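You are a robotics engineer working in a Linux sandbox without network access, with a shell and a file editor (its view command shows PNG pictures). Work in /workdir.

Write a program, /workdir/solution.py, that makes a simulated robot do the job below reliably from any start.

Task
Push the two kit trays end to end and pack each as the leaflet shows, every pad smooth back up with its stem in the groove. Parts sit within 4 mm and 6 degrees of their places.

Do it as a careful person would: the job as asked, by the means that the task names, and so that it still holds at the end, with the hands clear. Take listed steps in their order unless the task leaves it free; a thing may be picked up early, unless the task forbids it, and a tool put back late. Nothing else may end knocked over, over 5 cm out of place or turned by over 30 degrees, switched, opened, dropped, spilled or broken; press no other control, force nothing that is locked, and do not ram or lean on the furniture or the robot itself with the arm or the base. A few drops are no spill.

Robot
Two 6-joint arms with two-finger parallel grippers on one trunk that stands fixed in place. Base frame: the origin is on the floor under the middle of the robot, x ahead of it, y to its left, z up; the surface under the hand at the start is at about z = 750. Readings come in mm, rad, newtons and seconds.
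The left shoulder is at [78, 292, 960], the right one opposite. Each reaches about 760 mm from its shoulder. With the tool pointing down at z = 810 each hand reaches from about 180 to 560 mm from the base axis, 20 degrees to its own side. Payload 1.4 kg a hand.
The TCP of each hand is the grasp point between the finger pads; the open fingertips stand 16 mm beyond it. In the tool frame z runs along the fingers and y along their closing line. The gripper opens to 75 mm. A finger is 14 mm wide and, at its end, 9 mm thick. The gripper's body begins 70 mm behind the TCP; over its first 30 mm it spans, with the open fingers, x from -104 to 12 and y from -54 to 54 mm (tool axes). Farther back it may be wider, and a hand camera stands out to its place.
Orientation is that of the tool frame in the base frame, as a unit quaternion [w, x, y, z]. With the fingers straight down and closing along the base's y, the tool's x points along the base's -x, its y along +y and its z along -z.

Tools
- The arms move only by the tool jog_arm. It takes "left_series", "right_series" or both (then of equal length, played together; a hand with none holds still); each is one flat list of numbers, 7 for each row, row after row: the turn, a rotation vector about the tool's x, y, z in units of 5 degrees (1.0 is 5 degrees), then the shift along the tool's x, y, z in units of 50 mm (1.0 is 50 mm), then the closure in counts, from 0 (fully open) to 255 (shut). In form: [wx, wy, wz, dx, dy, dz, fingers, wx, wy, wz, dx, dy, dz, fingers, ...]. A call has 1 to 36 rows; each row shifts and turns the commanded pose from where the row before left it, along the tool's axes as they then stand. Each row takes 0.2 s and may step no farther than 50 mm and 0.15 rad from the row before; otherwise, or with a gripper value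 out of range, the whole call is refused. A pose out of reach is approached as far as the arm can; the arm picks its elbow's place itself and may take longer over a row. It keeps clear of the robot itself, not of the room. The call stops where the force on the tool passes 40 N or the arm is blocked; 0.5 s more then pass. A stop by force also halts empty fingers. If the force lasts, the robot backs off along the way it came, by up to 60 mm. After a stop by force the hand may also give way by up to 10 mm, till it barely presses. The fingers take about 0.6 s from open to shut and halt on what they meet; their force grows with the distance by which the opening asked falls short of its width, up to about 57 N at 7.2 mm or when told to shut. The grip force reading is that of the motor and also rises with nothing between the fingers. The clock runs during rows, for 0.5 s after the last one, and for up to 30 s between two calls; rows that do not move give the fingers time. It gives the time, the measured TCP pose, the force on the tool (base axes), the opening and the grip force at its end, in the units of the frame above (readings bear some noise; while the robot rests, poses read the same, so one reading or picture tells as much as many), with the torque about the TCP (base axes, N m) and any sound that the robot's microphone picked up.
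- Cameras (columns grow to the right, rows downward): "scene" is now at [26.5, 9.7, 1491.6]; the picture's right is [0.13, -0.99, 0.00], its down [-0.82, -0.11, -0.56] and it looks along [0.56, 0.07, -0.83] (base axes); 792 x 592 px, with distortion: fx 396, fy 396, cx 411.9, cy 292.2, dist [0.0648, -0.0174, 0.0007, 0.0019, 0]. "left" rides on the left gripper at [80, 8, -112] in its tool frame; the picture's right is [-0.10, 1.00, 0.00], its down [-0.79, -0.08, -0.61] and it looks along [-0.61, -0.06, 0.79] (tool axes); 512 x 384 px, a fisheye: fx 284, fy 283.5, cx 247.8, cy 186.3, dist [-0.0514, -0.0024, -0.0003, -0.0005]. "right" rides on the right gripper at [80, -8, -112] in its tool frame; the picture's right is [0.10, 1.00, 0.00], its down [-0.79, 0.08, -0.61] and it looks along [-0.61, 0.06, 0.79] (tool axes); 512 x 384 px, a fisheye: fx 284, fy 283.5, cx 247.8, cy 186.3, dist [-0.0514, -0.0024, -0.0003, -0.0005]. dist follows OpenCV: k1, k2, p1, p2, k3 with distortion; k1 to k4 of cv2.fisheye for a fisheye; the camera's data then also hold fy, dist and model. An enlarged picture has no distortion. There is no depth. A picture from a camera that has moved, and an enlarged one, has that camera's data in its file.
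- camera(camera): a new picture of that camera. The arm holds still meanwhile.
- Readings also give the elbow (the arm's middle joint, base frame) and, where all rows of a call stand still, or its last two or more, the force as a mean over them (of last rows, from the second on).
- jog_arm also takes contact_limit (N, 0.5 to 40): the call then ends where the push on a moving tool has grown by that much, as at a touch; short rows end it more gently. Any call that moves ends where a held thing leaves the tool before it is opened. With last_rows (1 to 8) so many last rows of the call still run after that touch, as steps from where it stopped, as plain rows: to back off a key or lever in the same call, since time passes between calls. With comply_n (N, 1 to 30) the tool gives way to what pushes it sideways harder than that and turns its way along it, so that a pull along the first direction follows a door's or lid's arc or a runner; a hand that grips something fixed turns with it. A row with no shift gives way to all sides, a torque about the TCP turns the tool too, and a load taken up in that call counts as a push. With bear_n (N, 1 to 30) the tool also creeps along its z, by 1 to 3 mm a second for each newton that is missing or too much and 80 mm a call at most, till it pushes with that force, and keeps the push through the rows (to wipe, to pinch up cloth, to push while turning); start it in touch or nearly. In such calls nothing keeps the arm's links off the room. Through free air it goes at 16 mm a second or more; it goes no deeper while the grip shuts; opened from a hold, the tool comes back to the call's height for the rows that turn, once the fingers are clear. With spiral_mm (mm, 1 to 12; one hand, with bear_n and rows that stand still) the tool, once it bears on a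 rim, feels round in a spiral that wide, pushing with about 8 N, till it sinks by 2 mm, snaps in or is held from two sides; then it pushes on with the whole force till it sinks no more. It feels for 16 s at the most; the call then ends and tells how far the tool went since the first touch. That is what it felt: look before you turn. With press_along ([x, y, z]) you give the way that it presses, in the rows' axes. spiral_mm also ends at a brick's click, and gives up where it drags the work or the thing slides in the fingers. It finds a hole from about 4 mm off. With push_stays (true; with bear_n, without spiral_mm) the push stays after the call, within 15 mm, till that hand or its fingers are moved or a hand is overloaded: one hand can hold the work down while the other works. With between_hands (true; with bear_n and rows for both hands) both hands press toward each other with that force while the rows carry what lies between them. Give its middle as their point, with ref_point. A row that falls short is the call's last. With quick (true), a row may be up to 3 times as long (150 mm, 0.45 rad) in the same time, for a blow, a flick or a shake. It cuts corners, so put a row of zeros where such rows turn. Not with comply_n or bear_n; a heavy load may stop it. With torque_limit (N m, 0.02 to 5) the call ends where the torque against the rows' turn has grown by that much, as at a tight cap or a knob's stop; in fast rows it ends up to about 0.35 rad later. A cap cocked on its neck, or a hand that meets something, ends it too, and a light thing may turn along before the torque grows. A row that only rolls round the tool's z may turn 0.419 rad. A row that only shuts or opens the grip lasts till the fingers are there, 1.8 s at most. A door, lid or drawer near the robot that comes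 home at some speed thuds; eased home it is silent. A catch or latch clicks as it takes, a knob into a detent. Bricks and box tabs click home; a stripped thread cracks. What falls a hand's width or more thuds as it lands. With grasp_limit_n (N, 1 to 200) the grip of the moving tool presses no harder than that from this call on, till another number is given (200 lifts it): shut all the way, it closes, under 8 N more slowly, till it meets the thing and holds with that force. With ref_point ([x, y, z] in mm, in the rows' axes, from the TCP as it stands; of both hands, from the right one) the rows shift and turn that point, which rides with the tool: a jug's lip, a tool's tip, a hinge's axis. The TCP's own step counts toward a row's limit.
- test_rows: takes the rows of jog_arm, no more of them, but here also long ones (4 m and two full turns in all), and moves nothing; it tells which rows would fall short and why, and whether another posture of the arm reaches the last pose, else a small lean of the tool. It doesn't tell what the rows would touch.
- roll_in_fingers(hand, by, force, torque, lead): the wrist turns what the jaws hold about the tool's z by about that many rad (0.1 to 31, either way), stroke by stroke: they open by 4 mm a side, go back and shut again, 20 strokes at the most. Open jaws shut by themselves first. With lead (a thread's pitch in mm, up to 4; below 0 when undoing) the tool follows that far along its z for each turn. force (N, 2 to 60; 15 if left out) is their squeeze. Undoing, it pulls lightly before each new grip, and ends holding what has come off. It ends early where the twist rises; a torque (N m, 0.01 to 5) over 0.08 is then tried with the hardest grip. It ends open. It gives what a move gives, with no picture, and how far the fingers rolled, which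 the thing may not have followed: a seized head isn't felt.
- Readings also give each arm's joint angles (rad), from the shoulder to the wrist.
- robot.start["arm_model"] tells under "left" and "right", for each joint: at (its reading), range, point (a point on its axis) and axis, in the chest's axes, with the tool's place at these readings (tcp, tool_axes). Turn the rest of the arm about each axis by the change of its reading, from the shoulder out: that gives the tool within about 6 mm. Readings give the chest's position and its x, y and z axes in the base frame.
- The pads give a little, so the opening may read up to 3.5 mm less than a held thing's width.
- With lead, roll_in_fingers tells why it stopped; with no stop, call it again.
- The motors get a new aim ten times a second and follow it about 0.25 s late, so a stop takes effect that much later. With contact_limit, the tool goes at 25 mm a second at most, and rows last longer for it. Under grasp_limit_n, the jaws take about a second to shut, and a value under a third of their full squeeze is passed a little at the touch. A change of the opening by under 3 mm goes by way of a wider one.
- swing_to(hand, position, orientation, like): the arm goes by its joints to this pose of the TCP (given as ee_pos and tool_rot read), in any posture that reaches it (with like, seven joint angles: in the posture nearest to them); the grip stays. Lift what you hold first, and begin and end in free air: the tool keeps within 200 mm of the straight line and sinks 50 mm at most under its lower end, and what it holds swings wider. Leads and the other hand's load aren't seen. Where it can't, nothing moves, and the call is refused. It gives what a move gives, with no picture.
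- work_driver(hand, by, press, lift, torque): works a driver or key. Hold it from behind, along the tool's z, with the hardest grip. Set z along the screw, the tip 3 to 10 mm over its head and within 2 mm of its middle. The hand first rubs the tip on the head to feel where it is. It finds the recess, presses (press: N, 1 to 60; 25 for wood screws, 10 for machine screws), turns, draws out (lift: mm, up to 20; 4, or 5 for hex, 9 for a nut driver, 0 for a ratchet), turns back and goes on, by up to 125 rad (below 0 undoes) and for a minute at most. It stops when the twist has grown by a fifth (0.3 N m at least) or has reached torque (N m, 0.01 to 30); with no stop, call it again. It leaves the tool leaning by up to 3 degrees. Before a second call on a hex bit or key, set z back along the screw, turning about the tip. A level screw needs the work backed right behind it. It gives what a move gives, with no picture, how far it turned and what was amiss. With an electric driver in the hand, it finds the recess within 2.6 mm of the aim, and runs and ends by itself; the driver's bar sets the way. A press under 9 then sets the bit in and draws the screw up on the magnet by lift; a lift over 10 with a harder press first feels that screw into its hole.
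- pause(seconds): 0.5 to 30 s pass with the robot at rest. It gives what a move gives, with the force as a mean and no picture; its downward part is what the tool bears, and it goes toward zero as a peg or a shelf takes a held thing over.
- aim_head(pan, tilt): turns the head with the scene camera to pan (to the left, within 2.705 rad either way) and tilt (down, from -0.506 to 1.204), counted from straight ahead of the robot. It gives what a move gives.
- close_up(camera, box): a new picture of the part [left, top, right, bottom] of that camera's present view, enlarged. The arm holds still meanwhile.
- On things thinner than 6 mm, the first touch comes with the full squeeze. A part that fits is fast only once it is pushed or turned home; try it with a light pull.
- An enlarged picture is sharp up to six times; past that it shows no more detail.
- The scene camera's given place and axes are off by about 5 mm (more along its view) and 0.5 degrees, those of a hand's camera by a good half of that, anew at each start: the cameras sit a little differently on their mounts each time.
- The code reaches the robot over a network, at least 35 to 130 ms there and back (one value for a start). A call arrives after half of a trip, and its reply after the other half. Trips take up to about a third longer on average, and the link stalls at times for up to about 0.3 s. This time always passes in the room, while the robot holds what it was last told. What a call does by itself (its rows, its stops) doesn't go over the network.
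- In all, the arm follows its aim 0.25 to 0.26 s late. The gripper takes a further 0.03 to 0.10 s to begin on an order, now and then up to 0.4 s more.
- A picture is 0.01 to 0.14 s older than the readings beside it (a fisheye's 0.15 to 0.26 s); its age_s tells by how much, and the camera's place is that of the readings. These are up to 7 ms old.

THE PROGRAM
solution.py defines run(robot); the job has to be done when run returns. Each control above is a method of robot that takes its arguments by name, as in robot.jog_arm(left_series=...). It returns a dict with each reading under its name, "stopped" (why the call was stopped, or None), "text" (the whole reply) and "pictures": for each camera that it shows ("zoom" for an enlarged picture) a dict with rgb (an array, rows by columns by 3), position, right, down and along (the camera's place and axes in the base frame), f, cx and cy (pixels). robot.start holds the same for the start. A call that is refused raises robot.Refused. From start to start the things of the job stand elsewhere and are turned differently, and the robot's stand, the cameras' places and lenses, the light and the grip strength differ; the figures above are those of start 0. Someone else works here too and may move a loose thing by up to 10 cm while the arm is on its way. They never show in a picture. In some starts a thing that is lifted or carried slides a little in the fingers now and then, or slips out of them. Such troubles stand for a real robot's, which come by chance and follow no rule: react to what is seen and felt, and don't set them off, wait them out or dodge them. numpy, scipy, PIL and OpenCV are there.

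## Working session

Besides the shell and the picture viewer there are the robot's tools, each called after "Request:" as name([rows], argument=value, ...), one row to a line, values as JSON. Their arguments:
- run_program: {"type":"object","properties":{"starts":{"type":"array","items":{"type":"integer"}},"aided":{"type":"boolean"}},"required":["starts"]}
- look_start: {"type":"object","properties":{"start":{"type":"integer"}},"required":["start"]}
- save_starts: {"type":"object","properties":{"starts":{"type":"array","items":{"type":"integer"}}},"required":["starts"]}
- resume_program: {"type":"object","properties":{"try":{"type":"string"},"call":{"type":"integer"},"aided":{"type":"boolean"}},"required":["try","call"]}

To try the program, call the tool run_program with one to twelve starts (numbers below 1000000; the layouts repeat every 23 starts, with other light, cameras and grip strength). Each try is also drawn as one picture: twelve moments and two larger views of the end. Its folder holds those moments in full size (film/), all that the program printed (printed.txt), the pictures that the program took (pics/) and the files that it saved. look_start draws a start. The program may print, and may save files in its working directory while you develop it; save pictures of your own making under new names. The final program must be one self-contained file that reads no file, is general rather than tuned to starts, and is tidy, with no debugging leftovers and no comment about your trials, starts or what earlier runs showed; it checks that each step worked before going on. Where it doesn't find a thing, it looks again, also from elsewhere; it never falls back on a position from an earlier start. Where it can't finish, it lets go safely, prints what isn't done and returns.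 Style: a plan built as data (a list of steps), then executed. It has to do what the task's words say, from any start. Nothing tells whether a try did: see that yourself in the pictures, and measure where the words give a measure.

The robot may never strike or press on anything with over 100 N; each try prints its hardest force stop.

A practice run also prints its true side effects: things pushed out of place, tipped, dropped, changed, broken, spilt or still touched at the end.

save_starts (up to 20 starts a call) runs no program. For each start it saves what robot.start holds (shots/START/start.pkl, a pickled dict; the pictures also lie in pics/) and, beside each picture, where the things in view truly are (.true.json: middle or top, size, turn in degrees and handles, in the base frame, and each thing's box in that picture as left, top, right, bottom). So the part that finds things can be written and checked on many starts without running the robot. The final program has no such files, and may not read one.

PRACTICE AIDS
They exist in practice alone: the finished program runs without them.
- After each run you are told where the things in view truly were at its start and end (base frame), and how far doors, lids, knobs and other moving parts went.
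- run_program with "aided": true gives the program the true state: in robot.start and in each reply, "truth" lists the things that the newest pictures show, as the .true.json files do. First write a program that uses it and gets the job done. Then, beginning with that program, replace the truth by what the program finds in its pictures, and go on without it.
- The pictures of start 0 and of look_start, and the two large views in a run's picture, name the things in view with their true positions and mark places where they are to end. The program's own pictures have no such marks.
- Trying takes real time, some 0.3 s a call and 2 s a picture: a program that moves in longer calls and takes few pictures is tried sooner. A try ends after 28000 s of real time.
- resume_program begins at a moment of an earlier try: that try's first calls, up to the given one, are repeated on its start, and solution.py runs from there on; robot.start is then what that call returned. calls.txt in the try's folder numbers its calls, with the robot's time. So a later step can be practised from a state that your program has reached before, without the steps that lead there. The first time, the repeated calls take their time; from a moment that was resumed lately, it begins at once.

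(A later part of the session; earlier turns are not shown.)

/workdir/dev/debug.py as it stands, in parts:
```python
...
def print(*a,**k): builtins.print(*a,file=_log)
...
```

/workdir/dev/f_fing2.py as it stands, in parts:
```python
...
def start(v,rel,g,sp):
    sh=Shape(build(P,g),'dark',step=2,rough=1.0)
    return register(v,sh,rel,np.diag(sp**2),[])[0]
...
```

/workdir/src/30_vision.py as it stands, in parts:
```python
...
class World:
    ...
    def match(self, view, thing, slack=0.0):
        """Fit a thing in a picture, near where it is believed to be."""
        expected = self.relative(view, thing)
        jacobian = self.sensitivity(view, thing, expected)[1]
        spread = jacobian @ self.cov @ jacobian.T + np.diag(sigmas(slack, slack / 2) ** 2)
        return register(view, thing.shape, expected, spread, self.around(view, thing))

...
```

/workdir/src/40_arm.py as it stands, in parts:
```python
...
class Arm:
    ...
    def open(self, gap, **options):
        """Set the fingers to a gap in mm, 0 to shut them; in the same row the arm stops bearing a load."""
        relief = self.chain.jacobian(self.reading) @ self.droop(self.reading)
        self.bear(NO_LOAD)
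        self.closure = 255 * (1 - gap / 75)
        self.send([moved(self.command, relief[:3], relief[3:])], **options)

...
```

Request:
run_program(starts=[23,24,25,26,27,28,29,31,32,33,34,37], aided=true)

```text
start 23: the program ran to its end; ended at 1069 s after 835 calls; force stops 0; side effects: none; picture: runs/072_start23/film.png
truly, at the start (base frame, mm): kit post middle [618.0, 199.0, 804.0], turned 0.0 degrees; kit link arm middle [371.0, -351.0, 764.0], turned -83.0 degrees; kit charging pad middle [406.0, 475.0, 788.0], turned -90.0 degrees; kit screw pouch middle [575.0, -334.0, 771.0], turned -85.0 degrees; kit cable bundle middle [469.0, -343.0, 764.0], turned -87.0 degrees; kit tray middle [437.0, -79.0, 801.0], turned -82.0 degrees; kit post middle [618.0, -46.0, 804.0], turned 0.0 degrees; kit link arm middle [419.0, -347.0, 764.0], turned -86.0 degrees; kit charging pad middle [551.0, 469.0, 788.0], turned -95.0 degrees; kit screw pouch middle [625.0, -330.0, 771.0], turned -85.0 degrees; kit cable bundle middle [525.0, -338.0, 764.0], turned -84.0 degrees; kit tray middle [408.0, 230.0, 801.0], turned -94.0 degrees; small parts board middle [491.0, -341.0, 759.0], turned -85.0 degrees; post rest middle [608.0, 75.0, 775.0], turned -90.0 degrees; pad rest middle [479.0, 472.0, 767.0], turned -93.0 degrees
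truly, at the end (base frame, mm): kit post middle [419.0, 147.0, 805.0], turned 1.0 degrees; kit link arm middle [469.0, -129.0, 832.0], turned -88.0 degrees; kit charging pad middle [425.0, 120.0, 849.0], turned -88.0 degrees; kit screw pouch middle [394.0, 70.0, 836.0], turned 1.0 degrees; kit cable bundle middle [434.0, 237.0, 828.0], turned 0.0 degrees; kit tray middle [424.0, -91.0, 801.0], turned -88.0 degrees; kit post middle [424.0, -86.0, 805.0], turned 2.0 degrees; kit link arm middle [464.0, 108.0, 832.0], turned -89.0 degrees; kit charging pad middle [428.0, -120.0, 849.0], turned -88.0 degrees; kit screw pouch middle [380.0, -170.0, 785.0], turned 173.0 degrees; kit cable bundle middle [438.0, -3.0, 827.0], turned 2.0 degrees; kit tray middle [420.0, 148.0, 801.0], turned -89.0 degrees; pad rest middle [479.0, 472.0, 767.0], turned -93.0 degrees; small parts board middle [491.0, -341.0, 759.0], turned -85.0 degrees
FAILED check the right pouch
== end call 835 t 1069 real 2347

start 24: the program ran to its end; ended at 864 s after 707 calls; force stops 0; side effects: none; picture: runs/072_start24/film.png
truly, at the start (base frame, mm): kit post middle [568.0, 99.0, 804.0], turned 0.0 degrees; kit link arm middle [321.0, -417.0, 764.0], turned -90.0 degrees; kit charging pad middle [402.0, 349.0, 788.0], turned -90.0 degrees; kit screw pouch middle [526.0, -425.0, 771.0], turned -92.0 degrees; kit cable bundle middle [419.0, -421.0, 764.0], turned -94.0 degrees; kit tray middle [401.0, -201.0, 801.0], turned -80.0 degrees; kit post middle [568.0, -146.0, 804.0], turned 0.0 degrees; kit link arm middle [369.0, -419.0, 764.0], turned -93.0 degrees; kit charging pad middle [547.0, 343.0, 788.0], turned -95.0 degrees; kit screw pouch middle [576.0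, -427.0, 771.0], turned -92.0 degrees; kit cable bundle middle [475.0, -423.0, 764.0], turned -91.0 degrees; kit tray middle [388.0, 130.0, 801.0], turned -90.0 degrees; post rest middle [558.0, -25.0, 775.0], turned -90.0 degrees; small parts board middle [441.0, -422.0, 759.0], turned -92.0 degrees; pad rest middle [475.0, 346.0, 767.0], turned -93.0 degrees; leaflet middle [715.0, -20.0, 1017.0], turned -90.0 degrees
truly, at the end (base frame, mm): kit post middle [382.0, 135.0, 805.0], turned -1.0 degrees; kit link arm middle [432.0, -142.0, 832.0], turned -90.0 degrees; kit charging pad middle [388.0, 105.0, 849.0], turned -91.0 degrees; kit screw pouch middle [358.0, 58.0, 836.0], turned 0.0 degrees; kit cable bundle middle [404.0, 223.0, 827.0], turned -1.0 degrees; kit tray middle [388.0, -103.0, 801.0], turned -90.0 degrees; kit post middle [388.0, -101.0, 805.0], turned 0.0 degrees; kit link arm middle [429.0, 94.0, 832.0], turned -91.0 degrees; kit charging pad middle [393.0, -131.0, 849.0], turned -90.0 degrees; kit screw pouch middle [361.0, -179.0, 835.0], turned 0.0 degrees; kit cable bundle middle [405.0, -15.0, 828.0], turned 2.0 degrees; kit tray middle [386.0, 134.0, 801.0], turned -91.0 degrees; small parts board middle [441.0, -422.0, 759.0], turned -92.0 degrees; pad rest middle [475.0, 346.0, 767.0], turned -93.0 degrees
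== end call 707 t 864 real 1959

start 25: the program ran to its end; ended at 1000 s after 838 calls; force stops 0; side effects: none; picture: runs/072_start25/film.png
truly, at the start (base frame, mm): kit post middle [568.0, -1.0, 804.0], turned 0.0 degrees; kit link arm middle [319.0, -545.0, 764.0], turned -87.0 degrees; kit charging pad middle [375.0, 267.0, 788.0], turned -65.0 degrees; kit screw pouch middle [524.0, -542.0, 771.0], turned -89.0 degrees; kit cable bundle middle [417.0, -544.0, 764.0], turned -91.0 degrees; kit tray middle [385.0, -310.0, 801.0], turned -79.0 degrees; kit post middle [568.0, -246.0, 804.0], turned 0.0 degrees; kit link arm middle [367.0, -544.0, 764.0], turned -90.0 degrees; kit charging pad middle [509.0, 322.0, 788.0], turned -70.0 degrees; kit screw pouch middle [574.0, -542.0, 771.0], turned -89.0 degrees; kit cable bundle middle [473.0, -543.0, 764.0], turned -88.0 degrees; kit tray middle [387.0, 4.0, 801.0], turned -86.0 degrees; post rest middle [558.0, -125.0, 775.0], turned -90.0 degrees; pad rest middle [442.0, 295.0, 767.0], turned -68.0 degrees; leaflet middle [715.0, -120.0, 1017.0], turned -90.0 degrees; small parts board middle [439.0, -544.0, 759.0], turned -89.0 degrees
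truly, at the end (base frame, mm): kit post middle [385.0, 79.0, 805.0], turned 1.0 degrees; kit link arm middle [434.0, -203.0, 832.0], turned -89.0 degrees; kit charging pad middle [390.0, 52.0, 849.0], turned -88.0 degrees; kit screw pouch middle [361.0, 4.0, 836.0], turned 2.0 degrees; kit cable bundle middle [401.0, 170.0, 827.0], turned 1.0 degrees; kit tray middle [390.0, -160.0, 801.0], turned -89.0 degrees; kit post middle [390.0, -157.0, 805.0], turned 1.0 degrees; kit link arm middle [430.0, 40.0, 832.0], turned -89.0 degrees; kit charging pad middle [394.0, -190.0, 849.0], turned -89.0 degrees; kit screw pouch middle [365.0, -238.0, 835.0], turned 1.0 degrees; kit cable bundle middle [404.0, -73.0, 828.0], turned 2.0 degrees; kit tray middle [386.0, 81.0, 801.0], turned -89.0 degrees; small parts board middle [439.0, -544.0, 759.0], turned -89.0 degrees; pad rest middle [442.0, 295.0, 767.0], turned -68.0 degrees
VISION missed 1 tray head
== end call 838 t 1000 real 2189

start 26: the program ran to its end; ended at 955 s after 842 calls; force stops 0; side effects: none; picture: runs/072_start26/film.png
truly, at the start (base frame, mm): kit post middle [618.0, 50.0, 804.0], turned 0.0 degrees; kit link arm middle [389.0, -448.0, 764.0], turned -79.0 degrees; kit charging pad middle [432.0, 312.0, 788.0], turned -83.0 degrees; kit screw pouch middle [591.0, -417.0, 771.0], turned -81.0 degrees; kit cable bundle middle [486.0, -434.0, 764.0], turned -83.0 degrees; kit tray middle [462.0, -165.0, 801.0], turned -86.0 degrees; kit post middle [618.0, -195.0, 804.0], turned 0.0 degrees; kit link arm middle [436.0, -441.0, 764.0], turned -82.0 degrees; kit charging pad middle [576.0, 322.0, 788.0], turned -88.0 degrees; kit screw pouch middle [641.0, -410.0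, 771.0], turned -81.0 degrees; kit cable bundle middle [541.0, -425.0, 764.0], turned -80.0 degrees; kit tray middle [423.0, 99.0, 801.0], turned 88.0 degrees; small parts board middle [507.0, -430.0, 759.0], turned -81.0 degrees; pad rest middle [504.0, 317.0, 767.0], turned -86.0 degrees
truly, at the end (base frame, mm): kit post middle [426.0, 113.0, 805.0], turned 0.0 degrees; kit link arm middle [469.0, -164.0, 832.0], turned -90.0 degrees; kit charging pad middle [433.0, 87.0, 849.0], turned -88.0 degrees; kit screw pouch middle [569.0, -426.0, 767.0], turned -77.0 degrees; kit cable bundle middle [486.0, -434.0, 764.0], turned -83.0 degrees; kit tray middle [424.0, -125.0, 801.0], turned -89.0 degrees; kit post middle [422.0, -122.0, 805.0], turned 1.0 degrees; kit link arm middle [474.0, 71.0, 832.0], turned -88.0 degrees; kit charging pad middle [429.0, -152.0, 849.0], turned -89.0 degrees; kit screw pouch middle [641.0, -410.0, 771.0], turned -81.0 degrees; kit cable bundle middle [541.0, -425.0, 764.0], turned -80.0 degrees; kit tray middle [428.0, 112.0, 801.0], turned -88.0 degrees; small parts board middle [507.0, -430.0, 759.0], turned -81.0 degrees
VISION wrong post 1 4 27
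FAILED pack a pouch into the left tray
== end call 842 t 955 real 2251

start 27: the program ran to its end; ended at 1189 s after 959 calls; force stops 0; side effects: none; picture: runs/072_start27/film.png
truly, at the start (base frame, mm): kit post middle [618.0, 149.0, 804.0], turned 0.0 degrees; kit link arm middle [371.0, -383.0, 764.0], turned -89.0 degrees; kit charging pad middle [419.0, 352.0, 788.0], turned -79.0 degrees; kit screw pouch middle [576.0, -387.0, 771.0], turned -91.0 degrees; kit cable bundle middle [469.0, -385.0, 764.0], turned -93.0 degrees; kit tray middle [433.0, -137.0, 801.0], turned -77.0 degrees; kit post middle [618.0, -96.0, 804.0], turned 0.0 degrees; kit link arm middle [420.0, -383.0, 764.0], turned -92.0 degrees; kit charging pad middle [562.0, 374.0, 788.0], turned -84.0 degrees; kit screw pouch middle [626.0, -387.0, 771.0], turned -91.0 degrees; kit cable bundle middle [525.0, -386.0, 764.0], turned -90.0 degrees; kit tray middle [449.0, 147.0, 801.0], turned 83.0 degrees; small parts board middle [491.0, -385.0, 759.0], turned -91.0 degrees; pad rest middle [491.0, 363.0, 767.0], turned -82.0 degrees; post rest middle [608.0, 25.0, 775.0], turned -90.0 degrees
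truly, at the end (base frame, mm): kit post middle [437.0, 149.0, 805.0], turned 1.0 degrees; kit link arm middle [488.0, -130.0, 832.0], turned -90.0 degrees; kit charging pad middle [445.0, 118.0, 849.0], turned -89.0 degrees; kit screw pouch middle [416.0, 70.0, 836.0], turned 1.0 degrees; kit cable bundle middle [456.0, 235.0, 827.0], turned 1.0 degrees; kit tray middle [442.0, -90.0, 801.0], turned -90.0 degrees; kit post middle [442.0, -87.0, 805.0], turned 0.0 degrees; kit link arm middle [485.0, 107.0, 832.0], turned -89.0 degrees; kit charging pad middle [447.0, -118.0, 849.0], turned -90.0 degrees; kit screw pouch middle [415.0, -166.0, 835.0], turned 0.0 degrees; kit cable bundle middle [458.0, -1.0, 828.0], turned 2.0 degrees; kit tray middle [441.0, 147.0, 801.0], turned -89.0 degrees; small parts board middle [491.0, -385.0, 759.0], turned -91.0 degrees; pad rest middle [491.0, 363.0, 767.0], turned -82.0 degrees
== end call 959 t 1189 real 2542

start 28: the program ran to its end; ended at 836 s after 637 calls; force stops 0; side effects: none; picture: runs/072_start28/film.png
truly, at the start (base frame, mm): kit post middle [518.0, 49.0, 804.0], turned 0.0 degrees; kit link arm middle [287.0, -462.0, 764.0], turned -93.0 degrees; kit charging pad middle [333.0, 330.0, 788.0], turned -97.0 degrees; kit screw pouch middle [491.0, -481.0, 771.0], turned -95.0 degrees; kit cable bundle middle [384.0, -471.0, 764.0], turned -97.0 degrees; kit tray middle [324.0, -230.0, 801.0], turned -82.0 degrees; kit post middle [518.0, -196.0, 804.0], turned 0.0 degrees; kit link arm middle [335.0, -466.0, 764.0], turned -96.0 degrees; kit charging pad middle [477.0, 306.0, 788.0], turned -102.0 degrees; kit screw pouch middle [541.0, -485.0, 771.0], turned -95.0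 degrees; kit cable bundle middle [440.0, -476.0, 764.0], turned -94.0 degrees; kit tray middle [338.0, 80.0, 801.0], turned -90.0 degrees; post rest middle [508.0, -75.0, 775.0], turned -90.0 degrees; pad rest middle [406.0, 318.0, 767.0], turned -100.0 degrees; small parts board middle [406.0, -473.0, 759.0], turned -95.0 degrees; leaflet middle [669.0, -59.0, 1017.0], turned -89.0 degrees
truly, at the end (base frame, mm): kit post middle [335.0, 109.0, 805.0], turned -2.0 degrees; kit link arm middle [375.0, -174.0, 832.0], turned -92.0 degrees; kit charging pad middle [340.0, 78.0, 849.0], turned -92.0 degrees; kit screw pouch middle [309.0, 31.0, 835.0], turned -2.0 degrees; kit cable bundle middle [357.0, 195.0, 827.0], turned -1.0 degrees; kit tray middle [331.0, -129.0, 801.0], turned -92.0 degrees; kit post middle [327.0, -128.0, 805.0], turned -2.0 degrees; kit link arm middle [380.0, 64.0, 832.0], turned -92.0 degrees; kit charging pad middle [333.0, -155.0, 849.0], turned -92.0 degrees; kit screw pouch middle [301.0, -207.0, 836.0], turned -2.0 degrees; kit cable bundle middle [351.0, -41.0, 827.0], turned -1.0 degrees; kit tray middle [337.0, 107.0, 801.0], turned -92.0 degrees; small parts board middle [406.0, -473.0, 759.0], turned -95.0 degrees; pad rest middle [406.0, 318.0, 767.0], turned -100.0 degrees
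== end call 637 t 836 real 1835

start 29: the program ran to its end; ended at 980 s after 795 calls; force stops 0; side effects: none; picture: runs/072_start29/film.png
truly, at the start (base frame, mm): kit post middle [568.0, 49.0, 804.0], turned 0.0 degrees; kit link arm middle [322.0, -461.0, 764.0], turned 85.0 degrees; kit charging pad middle [392.0, 323.0, 788.0], turned -86.0 degrees; kit screw pouch middle [524.0, -441.0, 771.0], turned -88.0 degrees; kit cable bundle middle [423.0, -429.0, 764.0], turned 94.0 degrees; kit tray middle [393.0, -209.0, 801.0], turned -82.0 degrees; kit post middle [568.0, -196.0, 804.0], turned 0.0 degrees; kit link arm middle [368.0, -446.0, 764.0], turned -89.0 degrees; kit charging pad middle [537.0, 327.0, 788.0], turned -91.0 degrees; kit screw pouch middle [574.0, -439.0, 771.0], turned -88.0 degrees; kit cable bundle middle [473.0, -443.0, 764.0], turned -87.0 degrees; kit tray middle [385.0, 94.0, 801.0], turned -102.0 degrees; post rest middle [558.0, -75.0, 775.0], turned -90.0 degrees; pad rest middle [465.0, 325.0, 767.0], turned -89.0 degrees; leaflet middle [715.0, -70.0, 1017.0], turned -90.0 degrees; small parts board middle [440.0, -444.0, 759.0], turned -88.0 degrees
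truly, at the end (base frame, mm): kit post middle [380.0, 107.0, 806.0], turned -180.0 degrees; kit link arm middle [427.0, 68.0, 832.0], turned -90.0 degrees; kit charging pad middle [386.0, 79.0, 850.0], turned -90.0 degrees; kit screw pouch middle [356.0, 33.0, 836.0], turned 0.0 degrees; kit cable bundle middle [400.0, 196.0, 827.0], turned 1.0 degrees; kit tray middle [380.0, -130.0, 801.0], turned -91.0 degrees; kit post middle [376.0, -128.0, 805.0], turned -1.0 degrees; kit link arm middle [424.0, -172.0, 832.0], turned -91.0 degrees; kit charging pad middle [383.0, -156.0, 849.0], turned -91.0 degrees; kit screw pouch middle [352.0, -206.0, 836.0], turned -1.0 degrees; kit cable bundle middle [398.0, -44.0, 827.0], turned 1.0 degrees; kit tray middle [383.0, 108.0, 801.0], turned -90.0 degrees; small parts board middle [439.0, -444.0, 759.0], turned -88.0 degrees; pad rest middle [465.0, 325.0, 767.0], turned -89.0 degrees
== end call 795 t 980 real 2147

start 31: the program ran to its end; ended at 1418 s after 1080 calls; force stops 0; side effects: none; picture: runs/072_start31/film.png
truly, at the start (base frame, mm): kit post middle [568.0, 49.0, 804.0], turned 0.0 degrees; kit link arm middle [327.0, -457.0, 764.0], turned -98.0 degrees; kit charging pad middle [401.0, 310.0, 788.0], turned -84.0 degrees; kit screw pouch middle [529.0, -492.0, 771.0], turned -100.0 degrees; kit cable bundle middle [423.0, -474.0, 764.0], turned -102.0 degrees; kit tray middle [416.0, -172.0, 801.0], turned -93.0 degrees; kit post middle [568.0, -196.0, 804.0], turned 0.0 degrees; kit link arm middle [374.0, -465.0, 764.0], turned -101.0 degrees; kit charging pad middle [545.0, 318.0, 788.0], turned -89.0 degrees; kit screw pouch middle [578.0, -501.0, 771.0], turned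 -100.0 degrees; kit cable bundle middle [478.0, -484.0, 764.0], turned -99.0 degrees; kit tray middle [350.0, 106.0, 801.0], turned 91.0 degrees; small parts board middle [445.0, -478.0, 759.0], turned -100.0 degrees; pad rest middle [474.0, 314.0, 767.0], turned -87.0 degrees; post rest middle [558.0, -75.0, 775.0], turned -90.0 degrees
truly, at the end (base frame, mm): kit post middle [384.0, 112.0, 805.0], turned -2.0 degrees; kit link arm middle [421.0, -164.0, 832.0], turned -91.0 degrees; kit charging pad middle [387.0, 85.0, 849.0], turned -92.0 degrees; kit screw pouch middle [334.0, 38.0, 785.0], turned 112.0 degrees; kit cable bundle middle [404.0, 197.0, 828.0], turned 1.0 degrees; kit tray middle [379.0, -123.0, 801.0], turned -91.0 degrees; kit post middle [379.0, -121.0, 805.0], turned -1.0 degrees; kit link arm middle [427.0, 72.0, 832.0], turned -92.0 degrees; kit charging pad middle [381.0, -152.0, 849.0], turned -91.0 degrees; kit screw pouch middle [350.0, -199.0, 835.0], turned -2.0 degrees; kit cable bundle middle [398.0, -36.0, 827.0], turned -1.0 degrees; kit tray middle [384.0, 112.0, 801.0], turned -92.0 degrees; small parts board middle [444.0, -478.0, 759.0], turned -100.0 degrees; pad rest middle [474.0, 314.0, 767.0], turned -87.0 degrees
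FAILED check the left pouch
== end call 1080 t 1418 real 2993

start 32: the program ran to its end; ended at 1351 s after 1127 calls; force stops 0; side effects: none; picture: runs/072_start32/film.png
truly, at the start (base frame, mm): kit post middle [568.0, 199.0, 804.0], turned 0.0 degrees; kit link arm middle [319.0, -352.0, 764.0], turned -84.0 degrees; kit charging pad middle [379.0, 477.0, 788.0], turned -82.0 degrees; kit screw pouch middle [524.0, -338.0, 771.0], turned -86.0 degrees; kit cable bundle middle [417.0, -345.0, 764.0], turned -88.0 degrees; kit tray middle [371.0, -44.0, 801.0], turned -105.0 degrees; kit post middle [568.0, -46.0, 804.0], turned 0.0 degrees; kit link arm middle [367.0, -348.0, 764.0], turned -87.0 degrees; kit charging pad middle [524.0, 490.0, 788.0], turned -87.0 degrees; kit screw pouch middle [574.0, -335.0, 771.0], turned -86.0 degrees; kit cable bundle middle [473.0, -342.0, 764.0], turned -85.0 degrees; kit tray middle [388.0, 230.0, 801.0], turned -90.0 degrees; small parts board middle [439.0, -344.0, 759.0], turned -86.0 degrees; pad rest middle [452.0, 483.0, 767.0], turned -85.0 degrees; post rest middle [558.0, 75.0, 775.0], turned -90.0 degrees; leaflet middle [715.0, 80.0, 1017.0], turned -90.0 degrees
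truly, at the end (base frame, mm): kit post middle [387.0, 156.0, 805.0], turned 1.0 degrees; kit link arm middle [441.0, -127.0, 832.0], turned -88.0 degrees; kit charging pad middle [394.0, 128.0, 849.0], turned -89.0 degrees; kit screw pouch middle [365.0, 79.0, 836.0], turned 2.0 degrees; kit cable bundle middle [405.0, 245.0, 827.0], turned 4.0 degrees; kit tray middle [396.0, -83.0, 801.0], turned -88.0 degrees; kit post middle [395.0, -81.0, 805.0], turned 3.0 degrees; kit link arm middle [434.0, 117.0, 832.0], turned -89.0 degrees; kit charging pad middle [400.0, -112.0, 849.0], turned -88.0 degrees; kit screw pouch middle [372.0, -160.0, 835.0], turned 2.0 degrees; kit cable bundle middle [409.0, 6.0, 827.0], turned 2.0 degrees; kit tray middle [390.0, 158.0, 801.0], turned -89.0 degrees; pad rest middle [452.0, 483.0, 767.0], turned -85.0 degrees; small parts board middle [439.0, -344.0, 759.0], turned -86.0 degrees
VISION missed 1 link head
VISION missed 1 link hand
VISION missed 1 link hand
VISION missed 1 link hand
VISION missed 1 link hand
== end call 1127 t 1351 real 2718

start 33: the program ran to its end; ended at 892 s after 682 calls; force stops 0; side effects: none; picture: runs/072_start33/film.png
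truly, at the start (base frame, mm): kit post middle [618.0, 149.0, 804.0], turned 0.0 degrees; kit link arm middle [364.0, -348.0, 764.0], turned -86.0 degrees; kit charging pad middle [444.0, 463.0, 788.0], turned -111.0 degrees; kit screw pouch middle [569.0, -343.0, 771.0], turned -88.0 degrees; kit cable bundle middle [462.0, -346.0, 764.0], turned -90.0 degrees; kit tray middle [444.0, -115.0, 801.0], turned -85.0 degrees; kit post middle [618.0, -96.0, 804.0], turned 0.0 degrees; kit link arm middle [412.0, -347.0, 764.0], turned -89.0 degrees; kit charging pad middle [577.0, 404.0, 788.0], turned -116.0 degrees; kit screw pouch middle [619.0, -342.0, 771.0], turned -88.0 degrees; kit cable bundle middle [518.0, -345.0, 764.0], turned -87.0 degrees; kit tray middle [438.0, 180.0, 801.0], turned -90.0 degrees; small parts board middle [484.0, -345.0, 759.0], turned -88.0 degrees; pad rest middle [511.0, 433.0, 767.0], turned -114.0 degrees; post rest middle [608.0, 25.0, 775.0], turned -90.0 degrees
truly, at the end (base frame, mm): kit post middle [431.0, 149.0, 805.0], turned 1.0 degrees; kit link arm middle [490.0, -130.0, 832.0], turned -89.0 degrees; kit charging pad middle [450.0, -119.0, 849.0], turned -88.0 degrees; kit screw pouch middle [411.0, 71.0, 836.0], turned 1.0 degrees; kit cable bundle middle [449.0, 238.0, 827.0], turned 1.0 degrees; kit tray middle [444.0, -93.0, 801.0], turned -88.0 degrees; kit post middle [444.0, -88.0, 805.0], turned 2.0 degrees; kit link arm middle [480.0, 107.0, 832.0], turned -89.0 degrees; kit charging pad middle [440.0, 121.0, 849.0], turned -88.0 degrees; kit cable bundle middle [457.0, -4.0, 828.0], turned 6.0 degrees; kit tray middle [436.0, 147.0, 801.0], turned -89.0 degrees; pad rest middle [511.0, 433.0, 767.0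], turned -114.0 degrees; small parts board middle [484.0, -345.0, 759.0], turned -89.0 degrees
FAILED straighten the right pouch
FAILED check the right pouch
== end call 682 t 892 real 2007

start 34: the program ran to its end; ended at 1006 s after 797 calls; force stops 0; side effects: none; picture: runs/072_start34/film.png
truly, at the start (base frame, mm): kit post middle [568.0, -1.0, 804.0], turned 0.0 degrees; kit link arm middle [328.0, -499.0, 764.0], turned -97.0 degrees; kit charging pad middle [363.0, 253.0, 788.0], turned -88.0 degrees; kit screw pouch middle [531.0, -532.0, 771.0], turned -99.0 degrees; kit cable bundle middle [425.0, -515.0, 764.0], turned -101.0 degrees; kit tray middle [393.0, -259.0, 801.0], turned -91.0 degrees; kit post middle [568.0, -246.0, 804.0], turned 0.0 degrees; kit link arm middle [376.0, -506.0, 764.0], turned -100.0 degrees; kit charging pad middle [508.0, 252.0, 788.0], turned -93.0 degrees; kit screw pouch middle [580.0, -540.0, 771.0], turned -99.0 degrees; kit cable bundle middle [480.0, -524.0, 764.0], turned -98.0 degrees; kit tray middle [388.0, 30.0, 801.0], turned -90.0 degrees; pad rest middle [436.0, 253.0, 767.0], turned -91.0 degrees; small parts board middle [447.0, -518.0, 759.0], turned -99.0 degrees
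truly, at the end (base frame, mm): kit post middle [388.0, 69.0, 805.0], turned -3.0 degrees; kit link arm middle [421.0, -208.0, 832.0], turned -92.0 degrees; kit charging pad middle [392.0, 38.0, 849.0], turned -92.0 degrees; kit screw pouch middle [360.0, -8.0, 835.0], turned -2.0 degrees; kit cable bundle middle [410.0, 155.0, 827.0], turned -2.0 degrees; kit tray middle [379.0, -168.0, 801.0], turned -92.0 degrees; kit post middle [379.0, -164.0, 805.0], turned -2.0 degrees; kit link arm middle [433.0, 27.0, 832.0], turned -92.0 degrees; kit charging pad middle [382.0, -196.0, 849.0], turned -92.0 degrees; kit screw pouch middle [350.0, -244.0, 835.0], turned -2.0 degrees; kit cable bundle middle [399.0, -80.0, 828.0], turned -2.0 degrees; kit tray middle [390.0, 67.0, 801.0], turned -92.0 degrees; small parts board middle [443.0, -516.0, 759.0], turned -99.0 degrees
== end call 797 t 1006 real 2193

start 37: the program ran to its end; ended at 1014 s after 849 calls; force stops 0; side effects: none; picture: runs/072_start37/film.png
truly, at the start (base frame, mm): kit post middle [568.0, 99.0, 804.0], turned 0.0 degrees; kit link arm middle [341.0, -391.0, 764.0], turned -90.0 degrees; kit charging pad middle [367.0, 382.0, 788.0], turned -79.0 degrees; kit screw pouch middle [546.0, -399.0, 771.0], turned -92.0 degrees; kit cable bundle middle [439.0, -395.0, 764.0], turned -94.0 degrees; kit tray middle [397.0, -136.0, 801.0], turned -80.0 degrees; kit post middle [568.0, -146.0, 804.0], turned 0.0 degrees; kit link arm middle [389.0, -393.0, 764.0], turned -93.0 degrees; kit charging pad middle [511.0, 402.0, 788.0], turned -84.0 degrees; kit screw pouch middle [596.0, -401.0, 771.0], turned -92.0 degrees; kit cable bundle middle [495.0, -397.0, 764.0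], turned -91.0 degrees; kit tray middle [401.0, 154.0, 801.0], turned 90.0 degrees; small parts board middle [461.0, -396.0, 759.0], turned -92.0 degrees; pad rest middle [439.0, 392.0, 767.0], turned -82.0 degrees; post rest middle [558.0, -25.0, 775.0], turned -90.0 degrees; leaflet middle [718.0, -10.0, 1017.0], turned -91.0 degrees
truly, at the end (base frame, mm): kit post middle [385.0, 155.0, 805.0], turned 1.0 degrees; kit link arm middle [436.0, -122.0, 832.0], turned -88.0 degrees; kit charging pad middle [391.0, 125.0, 849.0], turned -89.0 degrees; kit screw pouch middle [361.0, 78.0, 836.0], turned 1.0 degrees; kit cable bundle middle [402.0, 242.0, 827.0], turned 2.0 degrees; kit tray middle [391.0, -82.0, 801.0], turned -89.0 degrees; kit post middle [390.0, -80.0, 805.0], turned 2.0 degrees; kit link arm middle [431.0, 115.0, 832.0], turned -89.0 degrees; kit charging pad middle [395.0, -111.0, 849.0], turned -89.0 degrees; kit screw pouch middle [367.0, -159.0, 835.0], turned 1.0 degrees; kit cable bundle middle [406.0, 7.0, 827.0], turned 2.0 degrees; kit tray middle [387.0, 154.0, 801.0], turned -89.0 degrees; small parts board middle [461.0, -396.0, 759.0], turned -92.0 degrees; pad rest middle [439.0, 392.0, 767.0], turned -82.0 degrees
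== end call 849 t 1014 real 2222
```

```bash
cd /workdir; python dev/sum.py 072 | cut -c1-330
```

```text
23 n10 pou -19,-1,-50 y-9 e66 long 2:105
     17 pouch 1 is not seen in its place x2
24 n10  long
25 n10 pos 1,-4,0 y0 e95|lin -2,-3,0 y0 e17 long 9:130 12:90
     12 was stopped (stopped in row 1 (right hand): the 
26 n6  long
     3 was stopped (stopped in row 11 (left hand): the ; 9 pouch 2 does not go down into its place x5
27 n10  long 9:330
     9 pouch 2 does not go down into its place x4
28 n10  long
29 n10 pos -1,-3,1 y0 e104 long 2:108 11:125
31 n10 pou -20,1,-50 y24 e66 long 2:89 9:99 11:171
     9 pouch 2 is not properly between the fingers (5 m; 11 pouch 2 does not keep its slant; 16 pouch 2 is not seen in its place x2
32 n10 pos -1,-4,0 y0 e95|lin -1,-5,0 y0 e17 long 12:226
     0 link 2 was not found; 12 pouch 1 does not keep its slant
33 n10 pou -19,-1,-50 y-11 e66 long 14:96
     12 pouch 1 is not seen in its place x2; 14 did not get to its place x3; 17 pouch 1 is not seen in its place x2
34 n10  long 2:100
     2 tray 2 is not where it was; 7 pad 2 is not where it was
37 n10  long 2:94
     10 pouch 1 is not properly between the fingers (0 m
```

```bash
cd /workdir; python dev/rel.py 072 post | cut -c1-130 | sed 's/ rot [^ ]*//; s/ err [^ ]*//' | awk 'NR%1==0' | cut -c1-100; cat > dev/pq.py <<'E'
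import sys,glob,re
for f in sorted(glob.glob(f'/workdir/runs/{sys.argv[1]}*/log.txt'),key=lambda f:int(re.findall(r'start(\d+)',f)[0])):
    out=[]
    for l in open(f):
        if re.match(r'== \d',l) and int(l.split()[1]) in (11,12,16,17): out.append('#'+l.split()[1])
        m=re.match(r' GAUGE (\w) \S+ p(\S+) y(\S+) l\S+ s\S+ ?(?:true \S+ p(\S+) y(\S+))?',l)
        if m: out.append('%.0f'%float(m.group(2))+(f'/{m.group(4)}' if m.group(4) else '')+(f'y{m.group(5)}' if m.group(5) and abs(int(m.group(5)))>3 else ''))
        if 'GAUGE fail' in l: out.append('X')
    print(re.findall(r'start(\d+)',f)[0],*out)
E
python dev/pq.py 072
```

```text
23 #3l true 1,-3,1 e97 y-16 > 1,-3,0 e95 hand -1,-1,-1 > 2,-3,0 e95 y0 seen 1,-3,0,0,-1,-1
23 #4r true 3,3,5 e96 y-1 > -1,3,1 e104 hand 1,1,0 > 2,3,0 e95 y1 seen 2,2,-1,0,-1,0
24 #3l true -2,0,2 e96 y18 > -1,0,0 e95 hand 0,0,0 > -1,0,0 e95 y0 seen -3,-1,-1,0,-1,0
24 #4r true 2,1,3 e92 y-9 > 2,1,0 e93 hand 1,1,-3 > 2,1,0 e95 y0 seen 1,3,1,0,-7,0
25 #3l true 1,-2,2 e95 y14 > 1,-2,0 e95 hand 1,-1,1 > 1,-2,0 e95 y-1 seen 0,-2,-1,0,0,-1
25 #4r true 1,3,1 e92 y-1 > 2,3,-1 e95 hand -1,0,-2 > 2,2,0 e95 y0 seen 0,2,-1,0,0,1
26 #3l true 2,-1,2 e95 y31 > 3,-2,0 e95 hand 1,-2,2 > 3,-2,0 e95 y0 seen 2,-1,0,0,-3,0
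26 #4r true 0,1,0 e96 y3 > 0,1,0 e95 hand -1,-1,-1 > 0,0,0 e95 y0 seen 0,1,0,1,-2,0
27 #3l true -2,-1,1 e94 y5 > -2,-1,0 e95 hand 2,-1,1 > -2,-1,0 e95 y-1 seen -3,0,0,1,3,0
27 #4r true 1,1,2 e95 y-6 > 2,1,0 e95 hand 0,0,0 > 2,1,0 e95 y0 seen 1,1,-1,0,-3,0
28 #3l true 0,0,2 e96 y-6 > -1,0,0 e95 hand 1,-1,0 > 0,0,0 e95 y0 seen 0,0,-1,0,0,0
28 #4r true -1,0,1 e95 y33 > -1,0,0 e95 hand 2,1,2 > -1,0,0 e95 y-1 seen -2,0,0,0,2,0
29 #3l true 3,-2,1 e95 y-6 > 3,-2,0 e94 hand -1,1,-3 > 3,-2,0 e94 y-1 seen 3,-3,0,0,0,-1
29 #4r true -2,1,2 e95 y5 > -2,1,0 e95 hand 0,-1,0 > -2,0,0 e95 y0 seen -2,-2,-1,0,-1,1
31 #3l true 3,-2,0 e95 y-5 > 3,-2,0 e96 hand 0,-3,-3 > 3,-2,0 e95 y-1 seen 5,-4,1,0,0,0
31 #4r true 2,1,2 e95 y-6 > 2,2,0 e95 hand 0,0,-1 > 1,1,0 e95 y0 seen 0,1,0,0,0,0
32 #3l true 0,-2,1 e95 y-13 > 0,-2,0 e95 hand 1,-1,1 > 0,-2,0 e95 y-1 seen -2,-2,0,0,-2,0
32 #4r true 2,1,1 e95 y-9 > 2,1,0 e95 hand -2,1,0 > 1,0,0 e95 y0 seen 0,0,0,0,-1,1
33 #3l true -2,0,1 e96 y9 > -2,0,0 e95 hand 2,-2,1 > -2,0,0 e95 y0 seen -3,0,-1,0,-1,0
33 #4r true 3,1,3 e93 y-38 > 3,2,0 e95 hand 0,0,-1 > 2,1,0 e95 y0 seen 3,3,0,0,-3,0
34 #3l true 0,0,2 e95 y3 > 0,0,0 e95 hand 1,-1,1 > 0,0,0 e95 y-1 seen -2,0,3,0,-2,0
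34 #4r true 1,2,2 e94 y11 > 2,2,-1 e95 hand -1,0,-1 > 1,2,0 e95 y0 seen 1,3,-1,0,0,0
37 #3l true 0,-1,2 e94 y11 > 1,-1,0 e95 hand 0,0,0 > 1,-1,0 e95 y0 seen 0,-2,0,0,2,0
37 #4r true 0,1,2 e92 y-2 > 1,1,0 e95 hand -1,1,-2 > 0,0,0 e95 y-1 seen 0,0,-1,0,-1,0
23 #11 24/25 12/12 #12 22/23 22/23 16/17 #16 13/12 #17 23/24 28/29 25/25 27/27 X X
24 #11 21/21y-5 18/18 21/23 13/14 #12 21/23 13/15 #16 21/20 22/23 13/13 #17 20/21 14/16
25 #11 19/18y-4 14/14 #12 16/17 16/18 24/24 24/24 15/16 #16 24/25 12/13 #17 15/16
26
27 #11 17/17 14/14 #12 23/24 12/12 #16 16/16 15/15 #17 27/27 12/13
28 #11 24/24 19/21 15/16 #12 13/13 #16 17/17 19/19 16/16 #17 34/34 14/15
29 #11 30/30 28/30 27/27 17/17 20/20 15/16 #12 18/19 12/13 #16 15/16 #17 21/21 15/17
31 #11 26/26 31/33 17/16 26/27 25/25 26/26 28/27 12/11 #12 16/17 14/15 #16 X X #17 32/31 26/27 27/26 28/27 13/14
32 #11 19/20y-4 21/21 15/16 #12 19/20 20/20 22/24 23/24 23/24 24/25 30/30 27/29 28/30 18/18 14/13 #16 30/30 21/21 13/15 #17 37/38 27/27 25/24 23/24 14/16
33 #11 21/21 19/21 22/24y5 12/14 #12 X X #16 16/17 #17 X X
34 #11 17/16 20/21 14/14 #12 23/23 24/25 23/24 15/15 #16 24/26 16/16 #17 17/18 10/14
37 #11 16/17 16/17 #12 18/21 17/18 10/12 #16 16/17 12/14 #17 35/34 16/17
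```

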